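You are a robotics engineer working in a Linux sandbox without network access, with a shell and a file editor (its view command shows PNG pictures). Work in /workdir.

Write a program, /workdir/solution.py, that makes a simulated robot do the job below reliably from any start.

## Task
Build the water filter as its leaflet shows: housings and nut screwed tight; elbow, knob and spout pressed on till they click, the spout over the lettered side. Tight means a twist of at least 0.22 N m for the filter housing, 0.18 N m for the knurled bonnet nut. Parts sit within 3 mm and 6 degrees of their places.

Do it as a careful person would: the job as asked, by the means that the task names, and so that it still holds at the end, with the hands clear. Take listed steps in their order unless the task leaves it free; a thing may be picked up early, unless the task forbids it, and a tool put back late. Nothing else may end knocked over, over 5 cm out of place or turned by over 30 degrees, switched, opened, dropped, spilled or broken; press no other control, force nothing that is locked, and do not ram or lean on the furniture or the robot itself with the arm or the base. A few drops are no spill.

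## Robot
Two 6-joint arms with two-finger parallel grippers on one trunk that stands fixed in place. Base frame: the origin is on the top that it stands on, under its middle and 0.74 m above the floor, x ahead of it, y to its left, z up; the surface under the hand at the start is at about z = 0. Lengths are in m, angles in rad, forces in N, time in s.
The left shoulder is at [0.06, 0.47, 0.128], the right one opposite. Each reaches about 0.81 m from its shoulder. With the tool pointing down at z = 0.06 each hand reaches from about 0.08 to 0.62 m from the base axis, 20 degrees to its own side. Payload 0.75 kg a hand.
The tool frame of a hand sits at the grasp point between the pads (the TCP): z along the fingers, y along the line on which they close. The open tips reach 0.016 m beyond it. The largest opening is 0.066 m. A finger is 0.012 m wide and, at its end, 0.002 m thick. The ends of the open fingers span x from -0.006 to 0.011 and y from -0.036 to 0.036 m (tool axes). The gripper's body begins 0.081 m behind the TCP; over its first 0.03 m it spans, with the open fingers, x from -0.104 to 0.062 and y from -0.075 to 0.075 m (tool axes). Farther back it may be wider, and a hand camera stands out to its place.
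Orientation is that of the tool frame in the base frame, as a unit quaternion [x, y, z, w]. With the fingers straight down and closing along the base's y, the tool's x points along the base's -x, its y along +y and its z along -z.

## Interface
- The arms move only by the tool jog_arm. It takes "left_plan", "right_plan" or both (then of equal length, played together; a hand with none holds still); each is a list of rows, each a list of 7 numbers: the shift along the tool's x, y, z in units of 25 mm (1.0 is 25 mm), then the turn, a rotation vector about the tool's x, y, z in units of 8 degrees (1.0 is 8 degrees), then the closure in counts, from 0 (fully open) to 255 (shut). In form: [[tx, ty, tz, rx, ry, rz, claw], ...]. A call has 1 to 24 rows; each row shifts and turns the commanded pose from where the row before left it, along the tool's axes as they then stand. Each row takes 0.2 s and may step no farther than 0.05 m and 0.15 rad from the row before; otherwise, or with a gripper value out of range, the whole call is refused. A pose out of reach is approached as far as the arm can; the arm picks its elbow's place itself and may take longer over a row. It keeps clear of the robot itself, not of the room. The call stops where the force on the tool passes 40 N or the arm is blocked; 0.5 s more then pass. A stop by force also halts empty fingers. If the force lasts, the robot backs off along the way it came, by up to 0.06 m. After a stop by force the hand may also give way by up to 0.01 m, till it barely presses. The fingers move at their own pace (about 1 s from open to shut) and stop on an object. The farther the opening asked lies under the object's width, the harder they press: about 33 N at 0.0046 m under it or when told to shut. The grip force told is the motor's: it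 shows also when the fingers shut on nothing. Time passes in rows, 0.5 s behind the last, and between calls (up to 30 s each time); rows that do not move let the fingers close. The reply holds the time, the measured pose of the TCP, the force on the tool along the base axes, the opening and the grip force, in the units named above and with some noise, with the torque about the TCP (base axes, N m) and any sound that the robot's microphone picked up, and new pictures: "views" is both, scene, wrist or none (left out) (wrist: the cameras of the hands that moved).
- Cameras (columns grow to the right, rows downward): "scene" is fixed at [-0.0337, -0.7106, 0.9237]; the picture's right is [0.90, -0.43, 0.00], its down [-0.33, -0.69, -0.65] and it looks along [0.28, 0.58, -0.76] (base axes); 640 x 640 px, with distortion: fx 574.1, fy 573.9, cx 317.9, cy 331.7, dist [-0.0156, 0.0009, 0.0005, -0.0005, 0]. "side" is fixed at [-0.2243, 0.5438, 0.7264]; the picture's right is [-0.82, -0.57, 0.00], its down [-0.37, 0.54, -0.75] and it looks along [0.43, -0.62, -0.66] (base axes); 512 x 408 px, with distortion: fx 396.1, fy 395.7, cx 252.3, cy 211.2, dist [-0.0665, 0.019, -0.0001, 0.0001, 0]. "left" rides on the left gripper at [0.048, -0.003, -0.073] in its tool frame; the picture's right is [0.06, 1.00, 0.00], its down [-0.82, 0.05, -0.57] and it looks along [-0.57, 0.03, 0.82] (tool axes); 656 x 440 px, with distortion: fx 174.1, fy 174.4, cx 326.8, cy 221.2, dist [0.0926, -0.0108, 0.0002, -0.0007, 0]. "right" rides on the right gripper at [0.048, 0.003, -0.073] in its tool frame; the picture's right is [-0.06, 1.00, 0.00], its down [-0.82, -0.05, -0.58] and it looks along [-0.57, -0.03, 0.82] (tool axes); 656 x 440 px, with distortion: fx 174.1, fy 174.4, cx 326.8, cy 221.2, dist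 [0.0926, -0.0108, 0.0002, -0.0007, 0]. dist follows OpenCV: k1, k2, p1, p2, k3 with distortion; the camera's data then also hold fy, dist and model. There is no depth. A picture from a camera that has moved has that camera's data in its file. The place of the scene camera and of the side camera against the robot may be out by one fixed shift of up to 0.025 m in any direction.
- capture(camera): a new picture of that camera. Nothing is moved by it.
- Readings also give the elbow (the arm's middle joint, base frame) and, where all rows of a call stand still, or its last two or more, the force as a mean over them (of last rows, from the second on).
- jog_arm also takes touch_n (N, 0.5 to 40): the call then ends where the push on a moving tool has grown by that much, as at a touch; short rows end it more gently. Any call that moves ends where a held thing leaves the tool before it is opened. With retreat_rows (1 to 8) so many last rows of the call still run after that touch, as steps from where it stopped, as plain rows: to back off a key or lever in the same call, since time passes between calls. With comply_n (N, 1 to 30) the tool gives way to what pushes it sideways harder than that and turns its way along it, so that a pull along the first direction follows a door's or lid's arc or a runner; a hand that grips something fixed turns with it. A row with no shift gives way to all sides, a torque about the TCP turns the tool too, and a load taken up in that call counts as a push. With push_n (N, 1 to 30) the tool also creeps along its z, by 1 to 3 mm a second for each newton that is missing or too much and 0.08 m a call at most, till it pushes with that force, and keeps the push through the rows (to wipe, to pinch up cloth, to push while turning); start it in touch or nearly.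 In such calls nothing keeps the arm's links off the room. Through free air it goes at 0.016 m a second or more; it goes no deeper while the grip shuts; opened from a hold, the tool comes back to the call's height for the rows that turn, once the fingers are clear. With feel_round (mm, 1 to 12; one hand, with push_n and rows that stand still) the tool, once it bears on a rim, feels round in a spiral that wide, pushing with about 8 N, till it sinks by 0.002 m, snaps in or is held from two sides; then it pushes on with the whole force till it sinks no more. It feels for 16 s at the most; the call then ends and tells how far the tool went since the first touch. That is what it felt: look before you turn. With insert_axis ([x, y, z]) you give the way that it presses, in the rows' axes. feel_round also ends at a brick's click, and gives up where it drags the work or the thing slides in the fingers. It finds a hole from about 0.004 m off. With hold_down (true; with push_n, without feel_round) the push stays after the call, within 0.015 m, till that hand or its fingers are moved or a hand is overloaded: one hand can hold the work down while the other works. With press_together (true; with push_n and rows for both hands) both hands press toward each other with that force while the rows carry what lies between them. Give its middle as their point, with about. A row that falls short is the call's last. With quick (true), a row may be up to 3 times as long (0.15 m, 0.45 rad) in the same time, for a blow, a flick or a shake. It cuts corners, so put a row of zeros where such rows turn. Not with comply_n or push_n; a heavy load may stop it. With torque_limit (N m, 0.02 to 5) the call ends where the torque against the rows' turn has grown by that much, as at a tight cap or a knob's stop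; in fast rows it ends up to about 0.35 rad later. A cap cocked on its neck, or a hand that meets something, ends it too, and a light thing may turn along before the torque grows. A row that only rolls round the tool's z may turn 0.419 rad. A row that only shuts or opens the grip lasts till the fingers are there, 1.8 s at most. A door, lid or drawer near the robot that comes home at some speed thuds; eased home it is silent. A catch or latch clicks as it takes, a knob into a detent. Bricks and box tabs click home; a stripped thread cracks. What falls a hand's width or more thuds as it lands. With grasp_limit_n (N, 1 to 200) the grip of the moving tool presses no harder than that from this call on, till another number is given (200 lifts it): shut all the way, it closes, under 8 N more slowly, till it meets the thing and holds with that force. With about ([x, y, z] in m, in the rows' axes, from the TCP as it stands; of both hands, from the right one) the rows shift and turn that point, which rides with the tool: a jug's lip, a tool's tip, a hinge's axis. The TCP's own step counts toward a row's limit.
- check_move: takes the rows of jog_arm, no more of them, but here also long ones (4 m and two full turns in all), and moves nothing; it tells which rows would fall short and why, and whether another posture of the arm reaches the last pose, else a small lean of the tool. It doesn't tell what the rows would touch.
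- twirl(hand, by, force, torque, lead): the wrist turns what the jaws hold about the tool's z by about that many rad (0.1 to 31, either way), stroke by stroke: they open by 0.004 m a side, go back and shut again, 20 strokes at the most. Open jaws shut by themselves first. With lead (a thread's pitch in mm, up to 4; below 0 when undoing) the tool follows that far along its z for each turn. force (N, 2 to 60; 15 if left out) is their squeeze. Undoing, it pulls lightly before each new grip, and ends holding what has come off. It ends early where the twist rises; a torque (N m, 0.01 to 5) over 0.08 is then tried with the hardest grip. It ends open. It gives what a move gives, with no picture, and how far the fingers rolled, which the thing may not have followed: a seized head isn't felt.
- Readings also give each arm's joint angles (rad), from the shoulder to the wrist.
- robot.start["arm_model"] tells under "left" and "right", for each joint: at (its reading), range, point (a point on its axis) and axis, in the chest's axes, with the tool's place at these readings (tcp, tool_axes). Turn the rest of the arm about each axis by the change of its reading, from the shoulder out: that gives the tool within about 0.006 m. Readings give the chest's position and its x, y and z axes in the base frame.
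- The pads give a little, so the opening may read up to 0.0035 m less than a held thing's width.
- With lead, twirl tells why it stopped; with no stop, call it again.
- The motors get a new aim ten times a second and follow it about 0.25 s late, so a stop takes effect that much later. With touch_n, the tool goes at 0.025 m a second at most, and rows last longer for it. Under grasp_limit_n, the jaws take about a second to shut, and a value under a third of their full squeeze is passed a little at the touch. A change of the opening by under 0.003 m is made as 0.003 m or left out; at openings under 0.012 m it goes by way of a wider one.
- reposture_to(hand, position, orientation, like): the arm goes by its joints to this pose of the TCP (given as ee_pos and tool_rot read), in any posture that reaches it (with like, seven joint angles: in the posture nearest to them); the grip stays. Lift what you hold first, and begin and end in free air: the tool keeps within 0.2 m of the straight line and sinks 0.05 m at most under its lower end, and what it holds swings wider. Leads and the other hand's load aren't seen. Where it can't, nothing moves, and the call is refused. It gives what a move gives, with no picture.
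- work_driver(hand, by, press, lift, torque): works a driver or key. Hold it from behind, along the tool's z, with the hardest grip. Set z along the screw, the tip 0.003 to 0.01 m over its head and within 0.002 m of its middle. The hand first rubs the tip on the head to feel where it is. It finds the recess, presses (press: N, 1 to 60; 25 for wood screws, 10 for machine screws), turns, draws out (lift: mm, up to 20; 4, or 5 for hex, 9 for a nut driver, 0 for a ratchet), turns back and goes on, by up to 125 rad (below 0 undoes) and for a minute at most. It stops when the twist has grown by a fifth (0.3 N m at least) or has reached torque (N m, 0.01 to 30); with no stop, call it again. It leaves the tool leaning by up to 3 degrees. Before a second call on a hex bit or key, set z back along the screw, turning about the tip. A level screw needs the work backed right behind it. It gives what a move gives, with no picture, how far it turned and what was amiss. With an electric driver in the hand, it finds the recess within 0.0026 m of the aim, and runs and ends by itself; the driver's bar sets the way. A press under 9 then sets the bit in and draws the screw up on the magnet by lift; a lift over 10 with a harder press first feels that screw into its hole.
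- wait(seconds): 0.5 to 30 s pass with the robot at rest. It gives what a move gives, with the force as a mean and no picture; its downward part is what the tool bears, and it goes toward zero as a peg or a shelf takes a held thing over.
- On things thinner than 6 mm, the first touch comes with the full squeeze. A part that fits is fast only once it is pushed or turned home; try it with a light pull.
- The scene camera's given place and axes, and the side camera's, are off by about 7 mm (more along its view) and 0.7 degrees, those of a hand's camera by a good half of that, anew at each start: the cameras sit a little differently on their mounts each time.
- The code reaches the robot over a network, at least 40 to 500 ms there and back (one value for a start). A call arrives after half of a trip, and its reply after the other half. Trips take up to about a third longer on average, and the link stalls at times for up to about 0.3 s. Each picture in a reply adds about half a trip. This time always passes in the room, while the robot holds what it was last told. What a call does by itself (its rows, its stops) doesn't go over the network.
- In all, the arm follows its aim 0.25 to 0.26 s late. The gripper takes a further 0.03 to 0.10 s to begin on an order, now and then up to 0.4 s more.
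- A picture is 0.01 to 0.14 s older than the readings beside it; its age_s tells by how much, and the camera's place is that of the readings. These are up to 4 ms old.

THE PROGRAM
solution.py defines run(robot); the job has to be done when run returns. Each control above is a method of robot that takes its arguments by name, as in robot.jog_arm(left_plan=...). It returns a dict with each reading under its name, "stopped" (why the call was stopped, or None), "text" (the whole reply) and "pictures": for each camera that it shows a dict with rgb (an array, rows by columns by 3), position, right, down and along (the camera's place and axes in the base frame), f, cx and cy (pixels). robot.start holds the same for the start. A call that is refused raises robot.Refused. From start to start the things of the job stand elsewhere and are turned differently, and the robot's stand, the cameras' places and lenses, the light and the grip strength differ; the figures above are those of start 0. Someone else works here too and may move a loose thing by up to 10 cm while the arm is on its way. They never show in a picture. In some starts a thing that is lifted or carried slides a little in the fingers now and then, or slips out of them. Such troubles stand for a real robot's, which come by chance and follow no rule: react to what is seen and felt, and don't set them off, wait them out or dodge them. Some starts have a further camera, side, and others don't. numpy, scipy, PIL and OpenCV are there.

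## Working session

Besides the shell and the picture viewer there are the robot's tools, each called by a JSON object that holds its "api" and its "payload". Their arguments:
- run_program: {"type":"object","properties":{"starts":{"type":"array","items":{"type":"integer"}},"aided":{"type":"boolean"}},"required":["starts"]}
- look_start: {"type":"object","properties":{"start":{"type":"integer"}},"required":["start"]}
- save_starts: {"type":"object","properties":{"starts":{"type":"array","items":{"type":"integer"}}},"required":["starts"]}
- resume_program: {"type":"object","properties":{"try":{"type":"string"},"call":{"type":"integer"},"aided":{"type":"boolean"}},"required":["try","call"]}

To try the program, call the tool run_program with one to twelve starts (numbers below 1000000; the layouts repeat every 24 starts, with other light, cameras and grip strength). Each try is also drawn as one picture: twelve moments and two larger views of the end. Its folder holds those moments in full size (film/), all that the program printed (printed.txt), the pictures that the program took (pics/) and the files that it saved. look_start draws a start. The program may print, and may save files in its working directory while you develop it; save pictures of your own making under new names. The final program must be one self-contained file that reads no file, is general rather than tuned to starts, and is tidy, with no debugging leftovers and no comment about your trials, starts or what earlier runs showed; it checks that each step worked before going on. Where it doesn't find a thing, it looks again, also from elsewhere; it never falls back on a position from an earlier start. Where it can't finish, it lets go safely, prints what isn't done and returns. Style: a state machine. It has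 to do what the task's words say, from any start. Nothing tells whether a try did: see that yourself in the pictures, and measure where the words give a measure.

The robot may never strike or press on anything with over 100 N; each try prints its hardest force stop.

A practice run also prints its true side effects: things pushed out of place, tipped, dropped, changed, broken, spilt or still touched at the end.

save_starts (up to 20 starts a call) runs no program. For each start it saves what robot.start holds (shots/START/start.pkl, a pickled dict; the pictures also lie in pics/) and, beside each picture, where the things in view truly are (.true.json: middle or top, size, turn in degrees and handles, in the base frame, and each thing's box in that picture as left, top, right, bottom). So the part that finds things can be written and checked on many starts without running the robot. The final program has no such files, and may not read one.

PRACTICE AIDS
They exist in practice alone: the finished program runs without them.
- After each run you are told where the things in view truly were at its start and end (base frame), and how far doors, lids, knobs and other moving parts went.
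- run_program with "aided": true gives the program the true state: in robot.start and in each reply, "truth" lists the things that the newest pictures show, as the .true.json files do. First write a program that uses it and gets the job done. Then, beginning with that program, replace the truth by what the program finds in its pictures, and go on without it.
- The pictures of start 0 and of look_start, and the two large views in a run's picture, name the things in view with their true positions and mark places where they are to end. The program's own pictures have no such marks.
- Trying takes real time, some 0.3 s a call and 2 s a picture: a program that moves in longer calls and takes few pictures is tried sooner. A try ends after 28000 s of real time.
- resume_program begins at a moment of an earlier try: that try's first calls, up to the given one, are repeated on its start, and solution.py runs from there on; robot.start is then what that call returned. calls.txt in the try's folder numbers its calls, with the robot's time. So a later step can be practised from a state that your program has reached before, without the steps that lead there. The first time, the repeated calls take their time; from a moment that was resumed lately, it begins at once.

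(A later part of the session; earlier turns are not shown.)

{"api": "run_program", "payload": {"starts": [136,137,138,139,140,141,142,143,144,145]}}

```text
start 136: the program ran to its end; ended at 1913 s after 1035 calls; force stops 2, the hardest at 40 N; side effects: none; picture: runs/053_start136/film.png
truly, at the start (base frame, m): filter base middle [0.202, -0.047, 0.028], turned -99.0 degrees; green check valve middle [0.276, 0.154, 0.006], turned -118.0 degrees; red gasket middle [0.069, 0.286, 0.014], turned -79.0 degrees; pleated sediment cartridge middle [0.26, 0.211, 0.043], turned -96.0 degrees; cartridge stopper middle [0.248, -0.358, 0.024], turned -80.0 degrees; red gasket middle [0.087, 0.196, 0.014], turned -79.0 degrees; carbon cartridge middle [0.221, 0.291, 0.043], turned -64.0 degrees; cartridge stopper middle [0.256, -0.407, 0.024], turned -80.0 degrees; brass valve core middle [0.02, -0.246, 0.023], turned -92.0 degrees; spout collar middle [0.123, -0.246, 0.008], turned -91.0 degrees; inlet elbow middle [0.237, -0.291, 0.029], turned -80.0 degrees; filter housing middle [0.336, 0.087, 0.065], turned -91.0 degrees; filter housing middle [0.443, 0.27, 0.065], turned -121.0 degrees; knurled bonnet nut middle [0.347, -0.208, 0.007], turned -75.0 degrees; blue tap knob middle [0.347, -0.294, 0.012], turned -67.0 degrees; gooseneck spout middle [0.245, -0.465, 0.072], turned -80.0 degrees
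truly, at the end (base frame, m): filter base middle [0.202, -0.049, 0.028], turned -99.0 degrees; green check valve middle [0.223, 0.083, 0.036], turned 132.0 degrees; red gasket middle [0.201, -0.057, 0.032], turned 1.0 degrees; pleated sediment cartridge middle [0.214, 0.026, 0.087], turned -61.0 degrees; cartridge stopper middle [0.2, -0.058, 0.131], turned -119.0 degrees; red gasket middle [0.215, 0.026, 0.032], turned -42.0 degrees; carbon cartridge middle [0.2, -0.057, 0.087], turned -55.0 degrees; cartridge stopper middle [0.214, 0.025, 0.131], turned 86.0 degrees; brass valve core middle [0.19, -0.122, 0.053], turned -110.0 degrees; spout collar middle [0.181, -0.177, 0.038], turned 125.0 degrees; inlet elbow middle [0.225, 0.091, 0.061], turned -98.0 degrees; filter housing middle [0.2, -0.058, 0.1], turned -107.0 degrees; filter housing middle [0.214, 0.026, 0.1], turned -122.0 degrees; knurled bonnet nut middle [0.189, -0.122, 0.05], turned -72.0 degrees; blue tap knob middle [0.19, -0.122, 0.078], turned -34.0 degrees; gooseneck spout middle [0.159, -0.174, 0.096], turned -97.0 degrees
elbow, release: stopped in row 2 (left hand): the force on the tool passed its limit at 40
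The filter is built.

start 137: the program ran to its end; ended at 1521 s after 964 calls; force stops 0; side effects: none; picture: runs/053_start137/film.png
truly, at the start (base frame, m): filter base middle [0.185, -0.038, 0.028], turned -98.0 degrees; green check valve middle [0.194, 0.149, 0.006], turned -110.0 degrees; red gasket middle [0.001, 0.189, 0.014], turned -61.0 degrees; pleated sediment cartridge middle [0.175, 0.208, 0.043], turned -82.0 degrees; cartridge stopper middle [0.227, -0.35, 0.024], turned -90.0 degrees; red gasket middle [0.045, 0.109, 0.014], turned -61.0 degrees; carbon cartridge middle [0.24, 0.266, 0.043], turned -88.0 degrees; cartridge stopper middle [0.227, -0.4, 0.024], turned -90.0 degrees; brass valve core middle [0.039, -0.211, 0.023], turned -116.0 degrees; spout collar middle [0.147, -0.256, 0.008], turned -106.0 degrees; inlet elbow middle [0.227, -0.282, 0.029], turned -90.0 degrees; filter housing middle [0.327, 0.177, 0.065], turned -106.0 degrees; filter housing middle [0.458, 0.235, 0.065], turned -70.0 degrees; knurled bonnet nut middle [0.335, -0.212, 0.007], turned -62.0 degrees; blue tap knob middle [0.323, -0.343, 0.012], turned -65.0 degrees; gooseneck spout middle [0.205, -0.454, 0.072], turned -92.0 degrees
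truly, at the end (base frame, m): filter base middle [0.185, -0.038, 0.028], turned -98.0 degrees; red gasket middle [0.197, 0.038, 0.032], turned 171.0 degrees; pleated sediment cartridge middle [0.197, 0.036, 0.087], turned -16.0 degrees; cartridge stopper middle [0.184, -0.048, 0.131], turned -130.0 degrees; red gasket middle [0.184, -0.046, 0.033], turned -13.0 degrees; carbon cartridge middle [0.184, -0.047, 0.087], turned -82.0 degrees; cartridge stopper middle [0.197, 0.036, 0.131], turned 66.0 degrees; brass valve core middle [0.174, -0.111, 0.053], turned -129.0 degrees; spout collar middle [0.166, -0.167, 0.038], turned 156.0 degrees; inlet elbow middle [0.206, 0.102, 0.061], turned -98.0 degrees; filter housing middle [0.184, -0.047, 0.1], turned -103.0 degrees; filter housing middle [0.196, 0.037, 0.1], turned -53.0 degrees; knurled bonnet nut middle [0.174, -0.112, 0.05], turned -61.0 degrees; blue tap knob middle [0.174, -0.111, 0.078], turned -29.0 degrees; gooseneck spout middle [0.145, -0.164, 0.096], turned -99.0 degrees; fittings rack middle [0.224, -0.365, 0.011], turned -90.0 degrees
The filter is built.

start 138: the program ran to its end; ended at 1574 s after 1040 calls; force stops 0; side effects: none; picture: runs/053_start138/film.png
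truly, at the start (base frame, m): filter base middle [0.171, -0.041, 0.028], turned -89.0 degrees; green check valve middle [0.248, 0.192, 0.006], turned -61.0 degrees; red gasket middle [0.019, 0.213, 0.014], turned -63.0 degrees; pleated sediment cartridge middle [0.337, 0.193, 0.043], turned -66.0 degrees; cartridge stopper middle [0.242, -0.373, 0.024], turned -95.0 degrees; red gasket middle [0.061, 0.131, 0.014], turned -63.0 degrees; carbon cartridge middle [0.224, 0.248, 0.043], turned -80.0 degrees; cartridge stopper middle [0.237, -0.423, 0.024], turned -95.0 degrees; brass valve core middle [0.144, -0.325, 0.023], turned -67.0 degrees; spout collar middle [0.03, -0.171, 0.008], turned -54.0 degrees; inlet elbow middle [0.247, -0.306, 0.029], turned -95.0 degrees; filter housing middle [0.325, 0.078, 0.065], turned -115.0 degrees; filter housing middle [0.388, 0.298, 0.065], turned -123.0 degrees; knurled bonnet nut middle [0.339, -0.2, 0.007], turned -101.0 degrees; blue tap knob middle [0.344, -0.311, 0.012], turned -71.0 degrees; gooseneck spout middle [0.212, -0.476, 0.072], turned -95.0 degrees
truly, at the end (base frame, m): filter base middle [0.171, -0.041, 0.028], turned -89.0 degrees; red gasket middle [0.171, -0.05, 0.032], turned -4.0 degrees; pleated sediment cartridge middle [0.17, 0.035, 0.087], turned -18.0 degrees; cartridge stopper middle [0.17, 0.035, 0.131], turned -80.0 degrees; red gasket middle [0.169, 0.036, 0.033], turned 178.0 degrees; carbon cartridge middle [0.171, -0.05, 0.087], turned -78.0 degrees; cartridge stopper middle [0.172, -0.05, 0.131], turned 163.0 degrees; brass valve core middle [0.173, -0.115, 0.053], turned -33.0 degrees; spout collar middle [0.174, -0.171, 0.038], turned 158.0 degrees; inlet elbow middle [0.168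, 0.1, 0.061], turned -88.0 degrees; filter housing middle [0.171, -0.05, 0.1], turned -102.0 degrees; filter housing middle [0.17, 0.035, 0.1], turned -96.0 degrees; knurled bonnet nut middle [0.172, -0.115, 0.05], turned -109.0 degrees; blue tap knob middle [0.173, -0.115, 0.078], turned -24.0 degrees; gooseneck spout middle [0.152, -0.171, 0.096], turned -91.0 degrees; fittings rack middle [0.238, -0.389, 0.011], turned -95.0 degrees
elbow, insert: it has given way in the fingers
The filter is built.

start 139: the program ran to its end; ended at 1606 s after 1032 calls; force stops 1, the hardest at 40 N; side effects: none; picture: runs/053_start139/film.png
truly, at the start (base frame, m): filter base middle [0.134, -0.046, 0.028], turned -95.0 degrees; green check valve middle [0.091, 0.144, 0.006], turned -98.0 degrees; red gasket middle [0.101, 0.329, 0.014], turned -86.0 degrees; pleated sediment cartridge middle [0.341, 0.151, 0.043], turned -66.0 degrees; cartridge stopper middle [0.251, -0.392, 0.024], turned -84.0 degrees; red gasket middle [0.107, 0.237, 0.014], turned -86.0 degrees; carbon cartridge middle [0.295, 0.258, 0.043], turned -97.0 degrees; cartridge stopper middle [0.256, -0.442, 0.024], turned -84.0 degrees; brass valve core middle [0.161, -0.38, 0.023], turned -86.0 degrees; spout collar middle [0.272, -0.128, 0.008], turned -55.0 degrees; inlet elbow middle [0.244, -0.325, 0.029], turned -84.0 degrees; filter housing middle [0.292, 0.055, 0.065], turned -57.0 degrees; filter housing middle [0.396, 0.237, 0.065], turned -64.0 degrees; knurled bonnet nut middle [0.337, -0.187, 0.007], turned -116.0 degrees; blue tap knob middle [0.331, -0.249, 0.012], turned -83.0 degrees; gooseneck spout middle [0.237, -0.509, 0.071], turned -68.0 degrees
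truly, at the end (base frame, m): filter base middle [0.134, -0.048, 0.028], turned -95.0 degrees; green check valve middle [0.145, 0.086, 0.036], turned -13.0 degrees; red gasket middle [0.14, 0.028, 0.033], turned -37.0 degrees; pleated sediment cartridge middle [0.141, 0.028, 0.087], turned -24.0 degrees; cartridge stopper middle [0.141, 0.028, 0.131], turned -75.0 degrees; red gasket middle [0.133, -0.056, 0.033], turned -10.0 degrees; carbon cartridge middle [0.133, -0.056, 0.087], turned -102.0 degrees; cartridge stopper middle [0.133, -0.056, 0.131], turned -29.0 degrees; spout collar middle [0.122, -0.177, 0.038], turned -180.0 degrees; inlet elbow middle [0.146, 0.093, 0.061], turned -94.0 degrees; filter housing middle [0.14, 0.028, 0.1], turned -22.0 degrees; filter housing middle [0.133, -0.057, 0.1], turned -88.0 degrees; knurled bonnet nut middle [0.127, -0.121, 0.05], turned -109.0 degrees; blue tap knob middle [0.127, -0.121, 0.078], turned -42.0 degrees; gooseneck spout middle [0.101, -0.176, 0.096], turned -93.0 degrees; fittings rack middle [0.251, -0.407, 0.011], turned -84.0 degrees
The filter is built.

start 140: the program ran to its end; ended at 1585 s after 958 calls; force stops 0; side effects: none; picture: runs/053_start140/film.png
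truly, at the start (base frame, m): filter base middle [0.17, -0.055, 0.028], turned -76.0 degrees; green check valve middle [0.042, 0.077, 0.006], turned -107.0 degrees; red gasket middle [0.057, 0.235, 0.014], turned -112.0 degrees; pleated sediment cartridge middle [0.201, 0.164, 0.043], turned -63.0 degrees; cartridge stopper middle [0.255, -0.392, 0.024], turned -86.0 degrees; red gasket middle [0.023, 0.149, 0.014], turned -112.0 degrees; carbon cartridge middle [0.257, 0.271, 0.043], turned -99.0 degrees; cartridge stopper middle [0.258, -0.442, 0.024], turned -87.0 degrees; brass valve core middle [0.046, -0.282, 0.023], turned -85.0 degrees; spout collar middle [0.041, -0.156, 0.008], turned -99.0 degrees; inlet elbow middle [0.253, -0.324, 0.029], turned -97.0 degrees; filter housing middle [0.351, 0.127, 0.065], turned -58.0 degrees; filter housing middle [0.451, 0.221, 0.065], turned -65.0 degrees; knurled bonnet nut middle [0.312, -0.192, 0.007], turned -62.0 degrees; blue tap knob middle [0.339, -0.301, 0.012], turned -106.0 degrees; gooseneck spout middle [0.24, -0.478, 0.072], turned -128.0 degrees
truly, at the end (base frame, m): filter base middle [0.171, -0.057, 0.028], turned -76.0 degrees; green check valve middle [0.138, 0.074, 0.036], turned -18.0 degrees; red gasket middle [0.152, 0.018, 0.032], turned -168.0 degrees; pleated sediment cartridge middle [0.152, 0.018, 0.087], turned -169.0 degrees; cartridge stopper middle [0.172, -0.065, 0.131], turned -92.0 degrees; red gasket middle [0.173, -0.065, 0.033], turned -171.0 degrees; carbon cartridge middle [0.173, -0.065, 0.087], turned -173.0 degrees; cartridge stopper middle [0.152, 0.018, 0.131], turned 76.0 degrees; brass valve core middle [0.189, -0.128, 0.053], turned -81.0 degrees; spout collar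 middle [0.202, -0.183, 0.038], turned 139.0 degrees; inlet elbow middle [0.136, 0.081, 0.061], turned -78.0 degrees; filter housing middle [0.173, -0.065, 0.1], turned -123.0 degrees; filter housing middle [0.152, 0.017, 0.1], turned -42.0 degrees; knurled bonnet nut middle [0.189, -0.128, 0.05], turned -49.0 degrees; blue tap knob middle [0.189, -0.128, 0.078], turned -63.0 degrees; gooseneck spout middle [0.181, -0.187, 0.096], turned -77.0 degrees
The filter is built.

start 141: the program ran to its end; ended at 1494 s after 957 calls; force stops 0; side effects: none; picture: runs/053_start141/film.png
truly, at the start (base frame, m): filter base middle [0.215, -0.031, 0.028], turned -85.0 degrees; green check valve middle [0.09, 0.094, 0.006], turned -74.0 degrees; red gasket middle [0.068, 0.335, 0.014], turned -88.0 degrees; pleated sediment cartridge middle [0.286, 0.169, 0.043], turned -110.0 degrees; cartridge stopper middle [0.265, -0.363, 0.024], turned -89.0 degrees; red gasket middle [0.071, 0.243, 0.014], turned -88.0 degrees; carbon cartridge middle [0.227, 0.262, 0.043], turned -58.0 degrees; cartridge stopper middle [0.265, -0.413, 0.024], turned -89.0 degrees; brass valve core middle [0.055, -0.306, 0.023], turned -77.0 degrees; spout collar middle [0.092, -0.138, 0.008], turned -95.0 degrees; inlet elbow middle [0.264, -0.295, 0.029], turned -89.0 degrees; filter housing middle [0.337, 0.059, 0.065], turned -70.0 degrees; filter housing middle [0.341, 0.324, 0.065], turned -113.0 degrees; knurled bonnet nut middle [0.384, -0.175, 0.007], turned -113.0 degrees; blue tap knob middle [0.377, -0.293, 0.012], turned -57.0 degrees; gooseneck spout middle [0.244, -0.468, 0.072], turned -89.0 degrees
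truly, at the end (base frame, m): filter base middle [0.215, -0.031, 0.028], turned -85.0 degrees; green check valve middle [0.204, 0.102, 0.036], turned 17.0 degrees; red gasket middle [0.209, 0.044, 0.032], turned -23.0 degrees; pleated sediment cartridge middle [0.209, 0.044, 0.087], turned -45.0 degrees; cartridge stopper middle [0.216, -0.04, 0.131], turned -116.0 degrees; red gasket middle [0.215, -0.039, 0.032], turned 1.0 degrees; carbon cartridge middle [0.216, -0.04, 0.087], turned 109.0 degrees; cartridge stopper middle [0.209, 0.045, 0.131], turned 78.0 degrees; brass valve core middle [0.22, -0.105, 0.053], turned 58.0 degrees; spout collar middle [0.225, -0.16, 0.038], turned 120.0 degrees; inlet elbow middle [0.203, 0.11, 0.061], turned -86.0 degrees; filter housing middle [0.215, -0.04, 0.1], turned -56.0 degrees; filter housing middle [0.209, 0.045, 0.1], turned -84.0 degrees; knurled bonnet nut middle [0.221, -0.105, 0.05], turned -109.0 degrees; blue tap knob middle [0.22, -0.105, 0.078], turned -6.0 degrees; gooseneck spout middle [0.204, -0.162, 0.096], turned -86.0 degrees
The filter is built.

start 142: the program ran to its end; ended at 1444 s after 970 calls; force stops 0; side effects: none; picture: runs/053_start142/film.png
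truly, at the start (base frame, m): filter base middle [0.167, -0.046, 0.028], turned -71.0 degrees; green check valve middle [-0.013, 0.092, 0.006], turned -96.0 degrees; red gasket middle [-0.022, 0.292, 0.014], turned -85.0 degrees; pleated sediment cartridge middle [0.055, 0.174, 0.043], turned -99.0 degrees; cartridge stopper middle [0.206, -0.331, 0.024], turned -90.0 degrees; red gasket middle [-0.014, 0.2, 0.014], turned -85.0 degrees; carbon cartridge middle [0.163, 0.261, 0.043], turned -82.0 degrees; cartridge stopper middle [0.205, -0.381, 0.024], turned -90.0 degrees; brass valve core middle [0.13, -0.345, 0.023], turned -107.0 degrees; spout collar middle [0.036, -0.19, 0.008], turned -103.0 degrees; inlet elbow middle [0.206, -0.263, 0.029], turned -90.0 degrees; filter housing middle [0.361, 0.166, 0.065], turned -63.0 degrees; filter housing middle [0.276, 0.274, 0.065], turned -56.0 degrees; knurled bonnet nut middle [0.294, -0.263, 0.007], turned -82.0 degrees; blue tap knob middle [0.28, -0.353, 0.012], turned -92.0 degrees; gooseneck spout middle [0.184, -0.436, 0.072], turned -90.0 degrees
truly, at the end (base frame, m): filter base middle [0.167, -0.046, 0.028], turned -71.0 degrees; red gasket middle [0.142, 0.027, 0.033], turned -156.0 degrees; pleated sediment cartridge middle [0.142, 0.026, 0.087], turned -156.0 degrees; cartridge stopper middle [0.169, -0.054, 0.131], turned -131.0 degrees; red gasket middle [0.17, -0.053, 0.033], turned -17.0 degrees; carbon cartridge middle [0.169, -0.054, 0.087], turned 56.0 degrees; cartridge stopper middle [0.142, 0.026, 0.131], turned 48.0 degrees; brass valve core middle [0.191, -0.116, 0.053], turned 38.0 degrees; spout collar middle [0.209, -0.169, 0.038], turned 124.0 degrees; inlet elbow middle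 [0.121, 0.088, 0.061], turned -71.0 degrees; filter housing middle [0.17, -0.054, 0.1], turned -124.0 degrees; filter housing middle [0.142, 0.026, 0.1], turned -163.0 degrees; knurled bonnet nut middle [0.191, -0.116, 0.05], turned -70.0 degrees; blue tap knob middle [0.191, -0.116, 0.078], turned -11.0 degrees; gooseneck spout middle [0.189, -0.176, 0.096], turned -70.0 degrees; water filter leaflet middle [0.451, -0.396, 0.133], turned -86.0 degrees
The filter is built.

start 143: the program ran to its end; ended at 1415 s after 946 calls; force stops 0; side effects: none; picture: runs/053_start143/film.png
truly, at the start (base frame, m): filter base middle [0.218, -0.053, 0.028], turned -109.0 degrees; green check valve middle [0.025, 0.072, 0.006], turned -97.0 degrees; red gasket middle [0.047, 0.313, 0.014], turned -58.0 degrees; pleated sediment cartridge middle [0.211, 0.214, 0.043], turned -62.0 degrees; cartridge stopper middle [0.22, -0.391, 0.024], turned -80.0 degrees; red gasket middle [0.095, 0.235, 0.014], turned -58.0 degrees; carbon cartridge middle [0.316, 0.261, 0.043], turned -68.0 degrees; cartridge stopper middle [0.217, -0.44, 0.024], turned -82.0 degrees; brass valve core middle [0.029, -0.237, 0.023], turned -87.0 degrees; spout collar middle [0.078, -0.282, 0.008], turned -79.0 degrees; inlet elbow middle [0.225, -0.323, 0.029], turned -89.0 degrees; filter housing middle [0.365, 0.165, 0.065], turned -83.0 degrees; filter housing middle [0.237, 0.344, 0.065], turned -73.0 degrees; knurled bonnet nut middle [0.348, -0.202, 0.007], turned -84.0 degrees; blue tap knob middle [0.338, -0.32, 0.012], turned -98.0 degrees; gooseneck spout middle [0.192, -0.489, 0.072], turned -106.0 degrees
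truly, at the end (base frame, m): filter base middle [0.218, -0.053, 0.028], turned -109.0 degrees; green check valve middle [0.26, 0.074, 0.036], turned -30.0 degrees; red gasket middle [0.214, -0.061, 0.033], turned 160.0 degrees; pleated sediment cartridge middle [0.242, 0.019, 0.087], turned -22.0 degrees; cartridge stopper middle [0.214, -0.061, 0.131], turned -128.0 degrees; red gasket middle [0.242, 0.02, 0.033], turned -49.0 degrees; carbon cartridge middle [0.215, -0.061, 0.087], turned 102.0 degrees; cartridge stopper middle [0.242, 0.018, 0.131], turned 78.0 degrees; brass valve core middle [0.194, -0.123, 0.053], turned -101.0 degrees; spout collar middle [0.176, -0.176, 0.038], turned 57.0 degrees; inlet elbow middle [0.263, 0.081, 0.061], turned -108.0 degrees; filter housing middle [0.215, -0.061, 0.1], turned -123.0 degrees; filter housing middle [0.242, 0.019, 0.1], turned -81.0 degrees; knurled bonnet nut middle [0.194, -0.123, 0.05], turned -109.0 degrees; blue tap knob middle [0.194, -0.123, 0.078], turned -70.0 degrees; gooseneck spout middle [0.156, -0.169, 0.096], turned -110.0 degrees
The filter is built.

start 144: the program ran to its end; ended at 1739 s after 1083 calls; force stops 1, the hardest at 40 N; side effects: none; picture: runs/053_start144/film.png
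truly, at the start (base frame, m): filter base middle [0.171, -0.049, 0.028], turned -89.0 degrees; green check valve middle [0.259, 0.093, 0.006], turned -91.0 degrees; red gasket middle [0.05, 0.231, 0.014], turned -122.0 degrees; pleated sediment cartridge middle [0.209, 0.158, 0.043], turned -92.0 degrees; cartridge stopper middle [0.23, -0.378, 0.024], turned -88.0 degrees; red gasket middle [0.001, 0.153, 0.014], turned -122.0 degrees; carbon cartridge middle [0.28, 0.258, 0.043], turned -109.0 degrees; cartridge stopper middle [0.232, -0.428, 0.024], turned -88.0 degrees; brass valve core middle [0.079, -0.281, 0.023], turned -123.0 degrees; spout collar middle [0.067, -0.216, 0.008], turned -100.0 degrees; inlet elbow middle [0.228, -0.31, 0.029], turned -88.0 degrees; filter housing middle [0.351, 0.112, 0.065], turned -89.0 degrees; filter housing middle [0.419, 0.234, 0.065], turned -118.0 degrees; knurled bonnet nut middle [0.275, -0.189, 0.007], turned -106.0 degrees; blue tap knob middle [0.333, -0.296, 0.012], turned -80.0 degrees; gooseneck spout middle [0.212, -0.483, 0.072], turned -88.0 degrees
truly, at the end (base frame, m): filter base middle [0.172, -0.05, 0.028], turned -89.0 degrees; red gasket middle [0.169, 0.027, 0.032], turned 175.0 degrees; pleated sediment cartridge middle [0.17, 0.026, 0.087], turned -46.0 degrees; cartridge stopper middle [0.17, 0.026, 0.131], turned -89.0 degrees; red gasket middle [0.172, -0.058, 0.033], turned 159.0 degrees; carbon cartridge middle [0.172, -0.059, 0.087], turned 51.0 degrees; cartridge stopper middle [0.172, -0.059, 0.131], turned 3.0 degrees; brass valve core middle [0.174, -0.123, 0.053], turned -121.0 degrees; spout collar middle [0.175, -0.18, 0.038], turned 128.0 degrees; inlet elbow middle [0.168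, 0.092, 0.061], turned -88.0 degrees; filter housing middle [0.172, -0.059, 0.1], turned -93.0 degrees; filter housing middle [0.17, 0.026, 0.1], turned -87.0 degrees; knurled bonnet nut middle [0.173, -0.124, 0.05], turned -100.0 degrees; blue tap knob middle [0.174, -0.123, 0.078], turned -35.0 degrees; gooseneck spout middle [0.153, -0.181, 0.096], turned -86.0 degrees; fittings rack middle [0.23, -0.393, 0.011], turned -88.0 degrees
collar, bring: stopped in row 1 (right hand): the held thing left the tool; the commanded 
collar, bring: stopped in row 5 (right hand): the held thing left the tool; the commanded 
The filter is built.

start 145: the program ran to its end; ended at 2846 s after 1312 calls; force stops 2, the hardest at 50 N; side effects: none; picture: runs/053_start145/film.png
truly, at the start (base frame, m): filter base middle [0.191, -0.062, 0.028], turned -106.0 degrees; green check valve middle [0.067, 0.09, 0.006], turned -59.0 degrees; red gasket middle [0.161, 0.307, 0.014], turned -90.0 degrees; pleated sediment cartridge middle [0.194, 0.138, 0.043], turned -72.0 degrees; cartridge stopper middle [0.279, -0.402, 0.024], turned -84.0 degrees; red gasket middle [0.161, 0.215, 0.014], turned -90.0 degrees; carbon cartridge middle [0.267, 0.283, 0.043], turned -129.0 degrees; cartridge stopper middle [0.281, -0.452, 0.024], turned -84.0 degrees; brass valve core middle [0.066, -0.356, 0.023], turned -72.0 degrees; spout collar middle [0.147, -0.288, 0.008], turned -127.0 degrees; inlet elbow middle [0.277, -0.335, 0.029], turned -95.0 degrees; filter housing middle [0.351, 0.129, 0.065], turned -122.0 degrees; filter housing middle [0.361, 0.291, 0.065], turned -73.0 degrees; knurled bonnet nut middle [0.347, -0.237, 0.007], turned -84.0 degrees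; blue tap knob middle [0.352, -0.409, 0.012], turned -101.0 degrees; gooseneck spout middle [0.254, -0.479, 0.072], turned -101.0 degrees
truly, at the end (base frame, m): filter base middle [0.191, -0.061, 0.028], turned -106.0 degrees; red gasket middle [0.212, 0.013, 0.032], turned -49.0 degrees; pleated sediment cartridge middle [0.212, 0.012, 0.087], turned -15.0 degrees; cartridge stopper middle [0.188, -0.069, 0.131], turned 61.0 degrees; red gasket middle [0.188, -0.07, 0.032], turned -3.0 degrees; carbon cartridge middle [0.188, -0.069, 0.087], turned -121.0 degrees; cartridge stopper middle [0.212, 0.012, 0.131], turned 35.0 degrees; brass valve core middle [0.17, -0.132, 0.053], turned 148.0 degrees; spout collar middle [0.154, -0.186, 0.038], turned 94.0 degrees; inlet elbow middle [0.231, 0.075, 0.061], turned -106.0 degrees; filter housing middle [0.212, 0.012, 0.1], turned -99.0 degrees; filter housing middle [0.188, -0.07, 0.1], turned 69.0 degrees; knurled bonnet nut middle [0.17, -0.132, 0.05], turned -46.0 degrees; blue tap knob middle [0.17, -0.132, 0.078], turned -28.0 degrees; gooseneck spout middle [0.134, -0.177, 0.096], turned -113.0 degrees; fittings rack middle [0.279, -0.416, 0.011], turned -88.0 degrees
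check valve, approach: it is not where it was
stopper, approach: a spout has been moved
stopper, grasp: the fingers did not close on it
spout, approach: stopped in row 1 (right hand): the force on the tool passed its limit at 
spout, insert: it does not go in
Not done: the spout does not point the right way
```

```bash
cd /workdir && cat dev/sum.sh dev/nt.sh; grep -nE "== .* spout|TROUBLE|STUDY|PLAN spout|INSPECT spout|SLID" runs/053_start145/notes.txt | cut -c1-200 | tail -70
```

```text
#!/bin/bash
# sum.sh RUN [regex]: per start, the notable notes
for d in /workdir/runs/$(printf %03d $1)_start*; do s=${d##*start}; echo "--- $s: pecks $(grep -c '  peck' $d/notes.txt) $(grep ' == ' $d/notes.txt | tail -1 | cut -c1-80)"
awk -v rx="${2:-TROUBLE|SLID|== (align|rock|set_down)|Traceback}" '/ == /{k=$4" "$5} /\] hold/{h=$0} $0~rx{ if($0~/SLID/) print h, k, "SLID"; else print $0 }' $d/notes.txt | sed -E 's/\[ +/[/g; s/ +/ /g; s/gap 0[.0-9]+//' | cut -c1-100 | head -${3:-14}; done
#!/bin/bash
# nt.sh RUN START FROM TO [regex] [width]
awk -F'[][]' -v a=$3 -v b=$4 '$2>=a && $2<=b' /workdir/runs/$(printf %03d $1)_start$2/notes.txt | grep -E "${5:-.}" | sed -E 's/\[ +/[/g; s/ +/ /g' | cut -c1-${6:-100}
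97:[150] STUDY spout 0.44 (array([ 247., -480.,   73.]), 26)
105:[157] TROUBLE it is not where it was
116:[188] STUDY check valve 0.49 (array([ 92., 144.,   6.]), 0)
169:[236] STUDY elbow 0.47 (array([ 271., -333.,   29.]), 0)
528:[475] TROUBLE a spout has been moved
607:[541] STUDY spout 0.34 (array([ 213., -453.,   22.]), 100)
639:[571] STUDY stopper 0.49 (array([ 274., -451.,   26.]), 0)
767:[636] TROUBLE the fingers did not close on it
803:[671] STUDY stopper 0.48 (array([ 272., -401.,   25.]), 0)
831:[686] SLID
1343:[952] SLID
1736:[1144] == scrutinise spout t 2394.7 real 4361 cpu 530 MB 313
1748:[1153] STUDY spout 0.38 (array([ 213., -453.,   23.]), 100)
1749:[1153] == choose_grip spout t 2411.5 real 4409 cpu 563 MB 313
1751:[1157] PLAN spout right 10.1 leeway 16.0 tips 41 lean 52 yaws -55 -62 rest False
1752:[1157] == approach spout t None real 4438 cpu 571 MB 313
1781:[1173] TROUBLE stopped in row 1 (right hand): the force on the tool passed its limit at 42 N (the readings are from after the stop); the commanded pose is now the measured one
1782:[1173] == recover spout t 2468.3 real 4466 cpu 571 MB 313
1787:[1179] == choose spout t 2476.0 real 4475 cpu 571 MB 313
1788:[1179] == search spout t 2476.0 real 4475 cpu 571 MB 313
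1819:[1208] STUDY spout 0.37 (array([ 213., -453.,   23.]), 100)
1820:[1208] == choose spout t 2596.0 real 4671 cpu 671 MB 315
1821:[1208] == scrutinise spout t 2596.0 real 4671 cpu 671 MB 315
1834:[1218] STUDY spout 0.37 (array([ 214., -454.,   27.]), 100)
1835:[1218] == choose_grip spout t 2643.7 real 4737 cpu 700 MB 315
1836:[1220] PLAN spout right 12.7 leeway 16.0 tips 41 lean -60 yaws 120 118 rest False
1837:[1220] == approach spout t None real 4768 cpu 707 MB 315
1853:[1228] == grasp spout t 2686.3 real 4778 cpu 708 MB 315
1858:[1230] == bring spout t 2690.1 real 4783 cpu 708 MB 315
1867:[1235] == insert spout t 2699.9 real 4798 cpu 709 MB 315
1928:[1264] TROUBLE it does not go in
1929:[1264] == recover spout t 2752.4 real 5034 cpu 709 MB 315
1932:[1266] == bring spout t 2755.0 real 5043 cpu 709 MB 315
1941:[1270] == insert spout t 2759.8 real 5052 cpu 710 MB 316
2000:[1297] == release spout t 2791.1 real 5207 cpu 711 MB 316
2005:[1300] == fasten spout t 2797.9 real 5222 cpu 711 MB 316
2006:[1300] == inspect spout t 2797.9 real 5222 cpu 711 MB 316
2015:[1310] INSPECT spout 0.37 [ 0.2 -0.3  0.3  0.8  0.4 -8. ] at seat 0.27
2016:[1310] == choose spout t 2819.9 real 5264 cpu 732 MB 316
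2017:[1310] == finish spout t 2819.9 real 5264 cpu 732 MB 316
```

View /workdir/runs/053_start145/film.png

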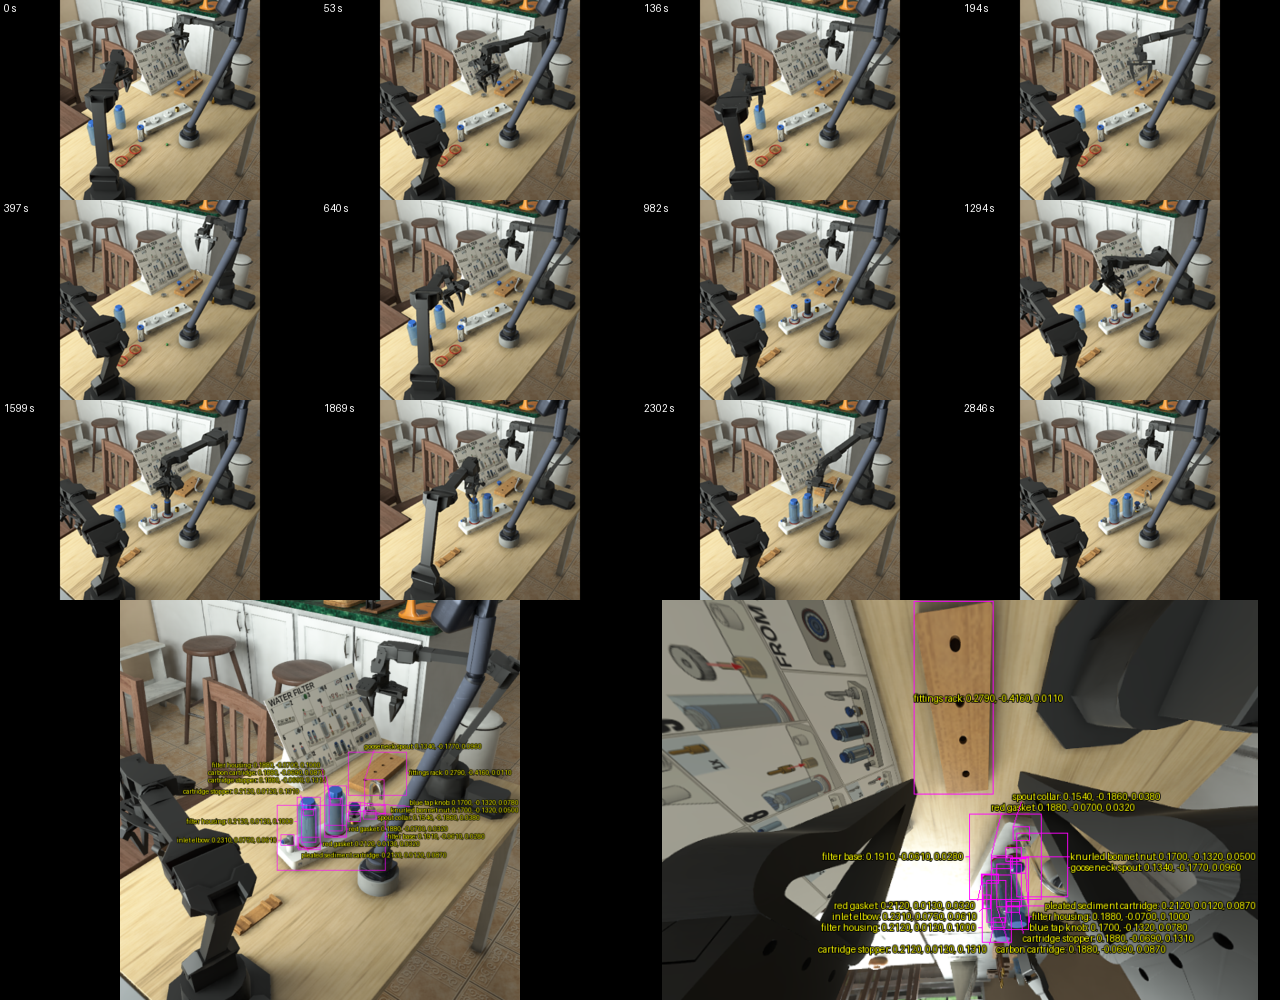

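```bash
cd /workdir && dev/nt.sh 53 145 1220 1310 . 130 | grep -v "travel" | awk '!/peck/ || NR%4==0'
```

```text
[1220] PLAN spout right 12.7 leeway 16.0 tips 41 lean -60 yaws 120 118 rest False
[1220] == approach spout t None real 4768 cpu 707 MB 315
[1222] SAID stops so far: 2, the hardest at 50 N
[1222] part moved [0.1 0.5 2.7 16.7 7.1 -0.5] [0.476]
[1223] SAID stops so far: 2, the hardest at 50 N
[1224] SAID stops so far: 2, the hardest at 50 N
[1224] creep [-0. -0.2 -9.5]
[1225] SAID stops so far: 2, the hardest at 50 N
[1225] creep [-0.7 -0.5 -5.3]
[1226] SAID stops so far: 2, the hardest at 50 N
[1226] creep [0.1 0.4 -2.2]
[1227] SAID stops so far: 2, the hardest at 50 N
[1227] creep [0.2 0.4 -0.7]
[1228] SAID stops so far: 2, the hardest at 50 N
[1228] part moved [-0.2 0.5 0.7 11.9 6.4 0.3] [0.334]
[1228] creep [0.1 1. -0.3]
[1228] == grasp spout t 2686.3 real 4778 cpu 708 MB 315
[1229] SAID stops so far: 2, the hardest at 50 N
[1229] gap 0.0098
[1229] pinch [1.8 0.1 12.2] gap 0.0098
[1230] SAID stops so far: 2, the hardest at 50 N
[1230] == bring spout t 2690.1 real 4783 cpu 708 MB 315
[1233] SAID stops so far: 2, the hardest at 50 N
[1233] hold [-0.3 -0.1 0.4 -0.1 -0.3 0.3] [0.42 0.43] gap 0.0098
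[1233] base moved [-1.2 0.3 0.6 3.7 -1.2 -2.9] [0.607]
[1234] SAID stops so far: 2, the hardest at 50 N
[1235] SAID stops so far: 2, the hardest at 50 N
[1235] hold [-0.1 0. 0.7 -0.2 -0. 0.5] [0.42 0.4 ] gap 0.0098
[1235] base moved [0.3 -0.2 0.1 2.3 0. 0.3] [0.552]
[1235] == insert spout t 2699.9 real 4798 cpu 709 MB 315
[1235] creep [1.6 2.1 -8.9]
[1236] SAID stops so far: 2, the hardest at 50 N
[1236] creep [1.1 1. -3.9]
[1237] SAID stops so far: 2, the hardest at 50 N
[1237] creep [1.3 1.2 -0.6]
[1238] SAID stops so far: 2, the hardest at 50 N
[1238] creep [1.2 1. 0.2]
[1239] SAID stops so far: 2, the hardest at 50 N
[1239] creep [1. 0.8 0.3]
[1239] sink [1. -0.7 47.7] 0.1 [-3.3 -5.1 1.5] [-0.02 0.03 0.22]
[1240] SAID stops so far: 2, the hardest at 50 N
[1240] sink [-1.4 -0.7 47.3] 0.1 [-1.8 -2.5 10.8] [-0.11 0.03 0.08]
[1241] SAID stops so far: 2, the hardest at 50 N
[1241] peck [0.8 0.7 48. ] [-1.1 -0.9 47.4] [-0.9 -4.8 14.6]
[1242] SAID stops so far: 2, the hardest at 50 N
[1243] SAID stops so far: 2, the hardest at 50 N
[1243] peck [0.8 0.7 48. ] [-1. -1. 47.3] [-3.1 -4.1 22.7]
[1244] SAID stops so far: 2, the hardest at 50 N
[1245] SAID stops so far: 2, the hardest at 50 N
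[1245] peck [0.8 0.7 48. ] [-1.4 -0.9 47.4] [-1.3 -6.1 24.4]
[1246] SAID stops so far: 2, the hardest at 50 N
[1247] SAID stops so far: 2, the hardest at 50 N
[1247] peck [0.8 0.7 48. ] [-1.8 -0.5 47.3] [-2.9 -6. 28.4]
[1248] SAID stops so far: 2, the hardest at 50 N
[1249] SAID stops so far: 2, the hardest at 50 N
[1249] peck [0.8 0.7 48. ] [-1.7 -0.1 47.3] [-3.3 -6.1 25.7]
[1250] SAID stops so far: 2, the hardest at 50 N
[1251] SAID stops so far: 2, the hardest at 50 N
[1251] peck [0.8 0.7 48. ] [-2. 0.6 47. ] [-4.1 -7.6 29.7]
[1252] SAID stops so far: 2, the hardest at 50 N
[1253] SAID stops so far: 2, the hardest at 50 N
[1253] peck [0.8 0.7 48. ] [-2.3 0.5 47.1] [-5.5 -8.2 29.9]
[1254] SAID stops so far: 2, the hardest at 50 N
[1255] SAID stops so far: 2, the hardest at 50 N
[1255] peck [0.8 0.7 48. ] [-2. 0.5 47.1] [-3.5 -7.7 29.9]
[1256] SAID stops so far: 2, the hardest at 50 N
[1257] SAID stops so far: 2, the hardest at 50 N
[1257] peck [0.8 0.7 48. ] [-1.6 0.8 47. ] [-3. -6.9 27.3]
[1258] SAID stops so far: 2, the hardest at 50 N
[1259] SAID stops so far: 2, the hardest at 50 N
[1259] peck [0.8 0.7 48. ] [-2.7 0.1 47.2] [-3.6 -7.4 28.6]
[1260] SAID stops so far: 2, the hardest at 50 N
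[1261] SAID stops so far: 2, the hardest at 50 N
[1261] peck [0.8 0.7 48. ] [-0.8 1. 46.9] [-2.3 -6.4 27. ]
[1262] SAID stops so far: 2, the hardest at 50 N
[1263] SAID stops so far: 2, the hardest at 50 N
[1263] peck [0.8 0.7 48. ] [-2.4 -0.5 47.2] [-3.8 -6.9 30.1]
[1264] SAID stops so far: 2, the hardest at 50 N
[1264] TROUBLE it does not go in
[1264] == recover spout t 2752.4 real 5034 cpu 709 MB 315
[1265] SAID stops so far: 2, the hardest at 50 N
[1266] SAID stops so far: 2, the hardest at 50 N
[1266] == bring spout t 2755.0 real 5043 cpu 709 MB 315
[1268] SAID stops so far: 2, the hardest at 50 N
[1268] hold [0.1 -0.1 0.8 -0.1 3.1 0.5] [0.36 0.4 ] gap 0.0098
[1268] base moved [-0. 0.2 -0.4 1.1 -0.4 -0. ] [0.578]
[1269] SAID stops so far: 2, the hardest at 50 N
[1270] SAID stops so far: 2, the hardest at 50 N
[1270] hold [-0.3 0. 1. -0.2 1.8 0.7] [0.39 0.4 ] gap 0.0098
[1270] base moved [-0.4 0.1 0.1 -0. -0.1 0.2] [0.566]
[1270] == insert spout t 2759.8 real 5052 cpu 710 MB 316
[1270] creep [-0.1 -0.3 -7.6]
[1271] SAID stops so far: 2, the hardest at 50 N
[1271] creep [-0.8 0. -0.7]
[1271] sink [-0.2 0.8 48.7] 0.1 [1.6 -0.1 3.8] [0.02 0.16 0.36]
[1272] SAID stops so far: 2, the hardest at 50 N
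[1272] sink [0.2 0.7 46.7] 0.1 [1.1 -0.1 4. ] [-0.1 -0.07 0.11]
[1273] SAID stops so far: 2, the hardest at 50 N
[1273] sink [-0.5 0.6 45.5] 0.1 [-0.5 -3.7 6.1] [-0.17 -0.12 0.1 ]
[1274] SAID stops so far: 2, the hardest at 50 N
[1274] sink [-0.5 0.6 43.7] 0.1 [-1.1 -1.5 3.5] [0.01 0.07 0.21]
[1275] SAID stops so far: 2, the hardest at 50 N
[1275] sink [-0.5 1. 41.8] 0.1 [1.9 -1.6 5. ] [0.05 0.17 0.29]
[1276] SAID stops so far: 2, the hardest at 50 N
[1276] sink [-0.3 0.8 41.4] 0.1 [2.6 1.5 1.8] [-0.05 -0.1 0.11]
[1277] SAID stops so far: 2, the hardest at 50 N
[1277] hold [-0.1 -0. 1.2 -0.2 3.6 0.3] [0.36 0.39] gap 0.0098
[1277] sink [-0.3 0.8 41.4] 0.1 [3.5 0.5 1.6] [-0.08 -0.18 0.1 ]
[1278] SAID stops so far: 2, the hardest at 50 N
[1278] sink [-0.6 1. 38.4] 0.1 [5.1 -2. 5.3] [0.03 0.22 0.43]
[1279] SAID stops so far: 2, the hardest at 50 N
[1279] sink [-0.7 1.1 38.4] 0.1 [3.2 -5.1 9.1] [0.03 0.32 0.35]
[1280] SAID stops so far: 2, the hardest at 50 N
[1280] sink [-0.5 1.1 38.3] 4.1 [-5. -4. 3.4] [0.02 -0.01 -0.06]
[1281] SAID stops so far: 2, the hardest at 50 N
[1281] sink [-0.5 1.1 38.3] 8.1 [-5.5 -2.5 4.8] [0.09 -0.03 -0.28]
[1282] SAID stops so far: 2, the hardest at 50 N
[1282] sink [-0.5 1. 38.4] 12.1 [-2.8 -3.6 9.3] [0.16 0.22 0.25]
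[1283] SAID stops so far: 2, the hardest at 50 N
[1283] sink [-0.7 0.9 38.4] 16.1 [1.1 -0.4 17.2] [0.23 0.41 0.3 ]
[1284] SAID stops so far: 2, the hardest at 50 N
[1284] sink [-0.9 1.1 38.3] 20.1 [1.4 -2.5 21.4] [0.26 0.48 0.41]
[1285] SAID stops so far: 2, the hardest at 50 N
[1285] sink [-0.7 1.1 38.1] 24.1 [-5.1 -7.5 22.8] [0.44 0.65 0.11]
[1286] SAID stops so far: 2, the hardest at 50 N
[1286] sink [-0.4 1.3 38.2] 28.1 [-9.1 -7.7 29.3] [0.2 0.22 -0.3 ]
[1287] SAID stops so far: 2, the hardest at 50 N
[1287] sink [-0.3 1.3 38. ] 32.1 [-9.7 -7.8 34.4] [0.31 0.28 -0.39]
[1288] SAID stops so far: 2, the hardest at 50 N
[1288] sink [-0.1 1.5 38.1] 0.1 [2.2 2.9 -4.6] [-0.12 -0.25 -0.25]
[1289] SAID stops so far: 2, the hardest at 50 N
[1289] sink [-0.2 1.5 37.9] 0.1 [-6. -5.1 1.6] [-0.22 -0.19 -0.34]
[1290] SAID stops so far: 2, the hardest at 50 N
[1290] sink [-0. 1.5 38. ] 4.1 [-6. -1.5 0.9] [0.01 -0.2 -0.29]
[1291] SAID stops so far: 2, the hardest at 50 N
[1291] sink [-0.2 1.3 37.9] 8.1 [3.7 -3.6 13.1] [0.17 0.34 0.38]
[1292] SAID stops so far: 2, the hardest at 50 N
[1292] sink [0. 1.4 37.7] 12.1 [-5.2 -7.2 11.3] [0.22 0.11 -0.23]
[1293] SAID stops so far: 2, the hardest at 50 N
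[1293] sink [0.1 1.3 37.8] 16.1 [-8.2 -8.7 19.5] [0.12 -0.04 -0.36]
[1294] SAID stops so far: 2, the hardest at 50 N
[1294] sink [-0.1 1.1 37.9] 20.1 [1. -3.9 24.5] [0.31 0.24 0.06]
[1295] SAID stops so far: 2, the hardest at 50 N
[1295] sink [-0. 0.9 37.8] 24.1 [1.5 -10.7 32. ] [0.34 0.53 0.43]
[1296] SAID stops so far: 2, the hardest at 50 N
[1296] sink [-0.2 1. 37.7] 28.1 [-0.5 -12. 35.7] [0.35 0.54 0.33]
[1297] SAID stops so far: 2, the hardest at 50 N
[1297] hold [-0. -0.1 -0.1 -0.1 4.4 0. ] [0.37 0.39] gap 0.0098
[1297] end 38.0 [-2.4 -10.7 34.7] [0.41 0.52 0.32]
[1297] == release spout t 2791.1 real 5207 cpu 711 MB 316
[1298] SAID heard: snap | stops so far: 2, the hardest at 50 N
[1299] SAID stops so far: 2, the hardest at 50 N
[1300] SAID stops so far: 2, the hardest at 50 N
[1300] base moved [0.7 -0.6 0.1 0.4 -0. 0.8] [0.423]
[1300] == fasten spout t 2797.9 real 5222 cpu 711 MB 316
[1300] == inspect spout t 2797.9 real 5222 cpu 711 MB 316
[1303] SAID stops so far: 2, the hardest at 50 N
[1304] SAID stops so far: 2, the hardest at 50 N
[1307] SAID stops so far: 2, the hardest at 50 N
[1310] SAID stops so far: 2, the hardest at 50 N
[1310] base moved [0.6 -1.4 -0. -1.4 0. 3.3] [0.634]
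[1310] INSPECT spout 0.37 [0.2 -0.3 0.3 0.8 0.4 -8. ] at seat 0.27
[1310] == choose spout t 2819.9 real 5264 cpu 732 MB 316
[1310] == finish spout t 2819.9 real 5264 cpu 732 MB 316
```

```bash
cd /workdir && dev/nt.sh 53 145 0 160 "found|STUDY|TROUBLE|== " 130; dev/sum.sh 53 "TROUBLE|== (regard|set_down)|Traceback"
```

```text
[0] == look_around t 0.0 real 0 cpu 0 MB 107
[58] found gasket 0.74 [163. 309. 11.]
[58] found gasket 0.83 [162. 218. 11.]
[58] found rack 0.65 [272. -417. 0.]
[58] found housing 0.59 [362. 290. -0.]
[58] found housing 0.62 [350. 128. -0.]
[58] found carbon cartridge 0.6 [269. 284. -1.]
[58] found sediment cartridge 0.61 [194. 140. 0.]
[58] found knob 0.56 [346. -410. 0.]
[58] found check valve 0.4 [67. 94. -0.]
[58] found valve core 0.47 [59. -352. -1.]
[58] found stopper 0.45 [273. -451. 13.]
[58] found stopper 0.44 [272. -402. 13.]
[58] found elbow 0.38 [270. -341. 11.]
[58] found spout 0.35 [272. -505. 7.]
[58] found bonnet nut 0.61 [342. -237. -0.]
[58] found collar 0.56 [141. -286. 0.]
[58] == choose t 88.0 real 377 cpu 68 MB 292
[58] == search check valve t 88.0 real 377 cpu 68 MB 292
[150] STUDY spout 0.44 (array([247., -480., 73.]), 26)
[150] == choose check valve t 366.1 real 881 cpu 182 MB 313
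[150] == choose_grip check valve t 366.1 real 881 cpu 182 MB 313
[154] == approach check valve t None real 912 cpu 185 MB 313
[157] TROUBLE it is not where it was
[157] == recover check valve t 406.2 real 920 cpu 185 MB 313
--- 136: pecks 16 [1033] == finish spout t 1886.6 real 3963 cpu 382 MB 308
[206] TROUBLE stopped in row 2 (left hand): the force on the tool passed its limit at 40 N (the read
--- 137: pecks 2 [962] == finish spout t 1488.8 real 3239 cpu 289 MB 304
--- 138: pecks 22 [1038] == finish spout t 1546.2 real 3361 cpu 279 MB 308
[157] TROUBLE it has given way in the fingers
--- 139: pecks 1 [1030] == finish spout t 1576.3 real 3604 cpu 329 MB 310
--- 140: pecks 2 [956] == finish spout t 1558.4 real 3385 cpu 343 MB 310
--- 141: pecks 10 [955] == finish spout t 1465.0 real 3131 cpu 283 MB 309
--- 142: pecks 3 [968] == finish spout t 1411.4 real 3125 cpu 294 MB 305
--- 143: pecks 2 [944] == finish spout t 1384.0 real 3102 cpu 288 MB 306
--- 144: pecks 4 [1081] == finish spout t 1711.8 real 3525 cpu 301 MB 313
[886] TROUBLE stopped in row 1 (right hand): the held thing left the tool; the commanded pose is now
[927] TROUBLE stopped in row 5 (right hand): the held thing left the tool; the commanded pose is now
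--- 145: pecks 36 [1310] == finish spout t 2819.9 real 5264 cpu 732 MB 316
[157] TROUBLE it is not where it was
[475] TROUBLE a spout has been moved
[636] TROUBLE the fingers did not close on it
[1173] TROUBLE stopped in row 1 (right hand): the force on the tool passed its limit at 42 N (the re
[1264] TROUBLE it does not go in
```

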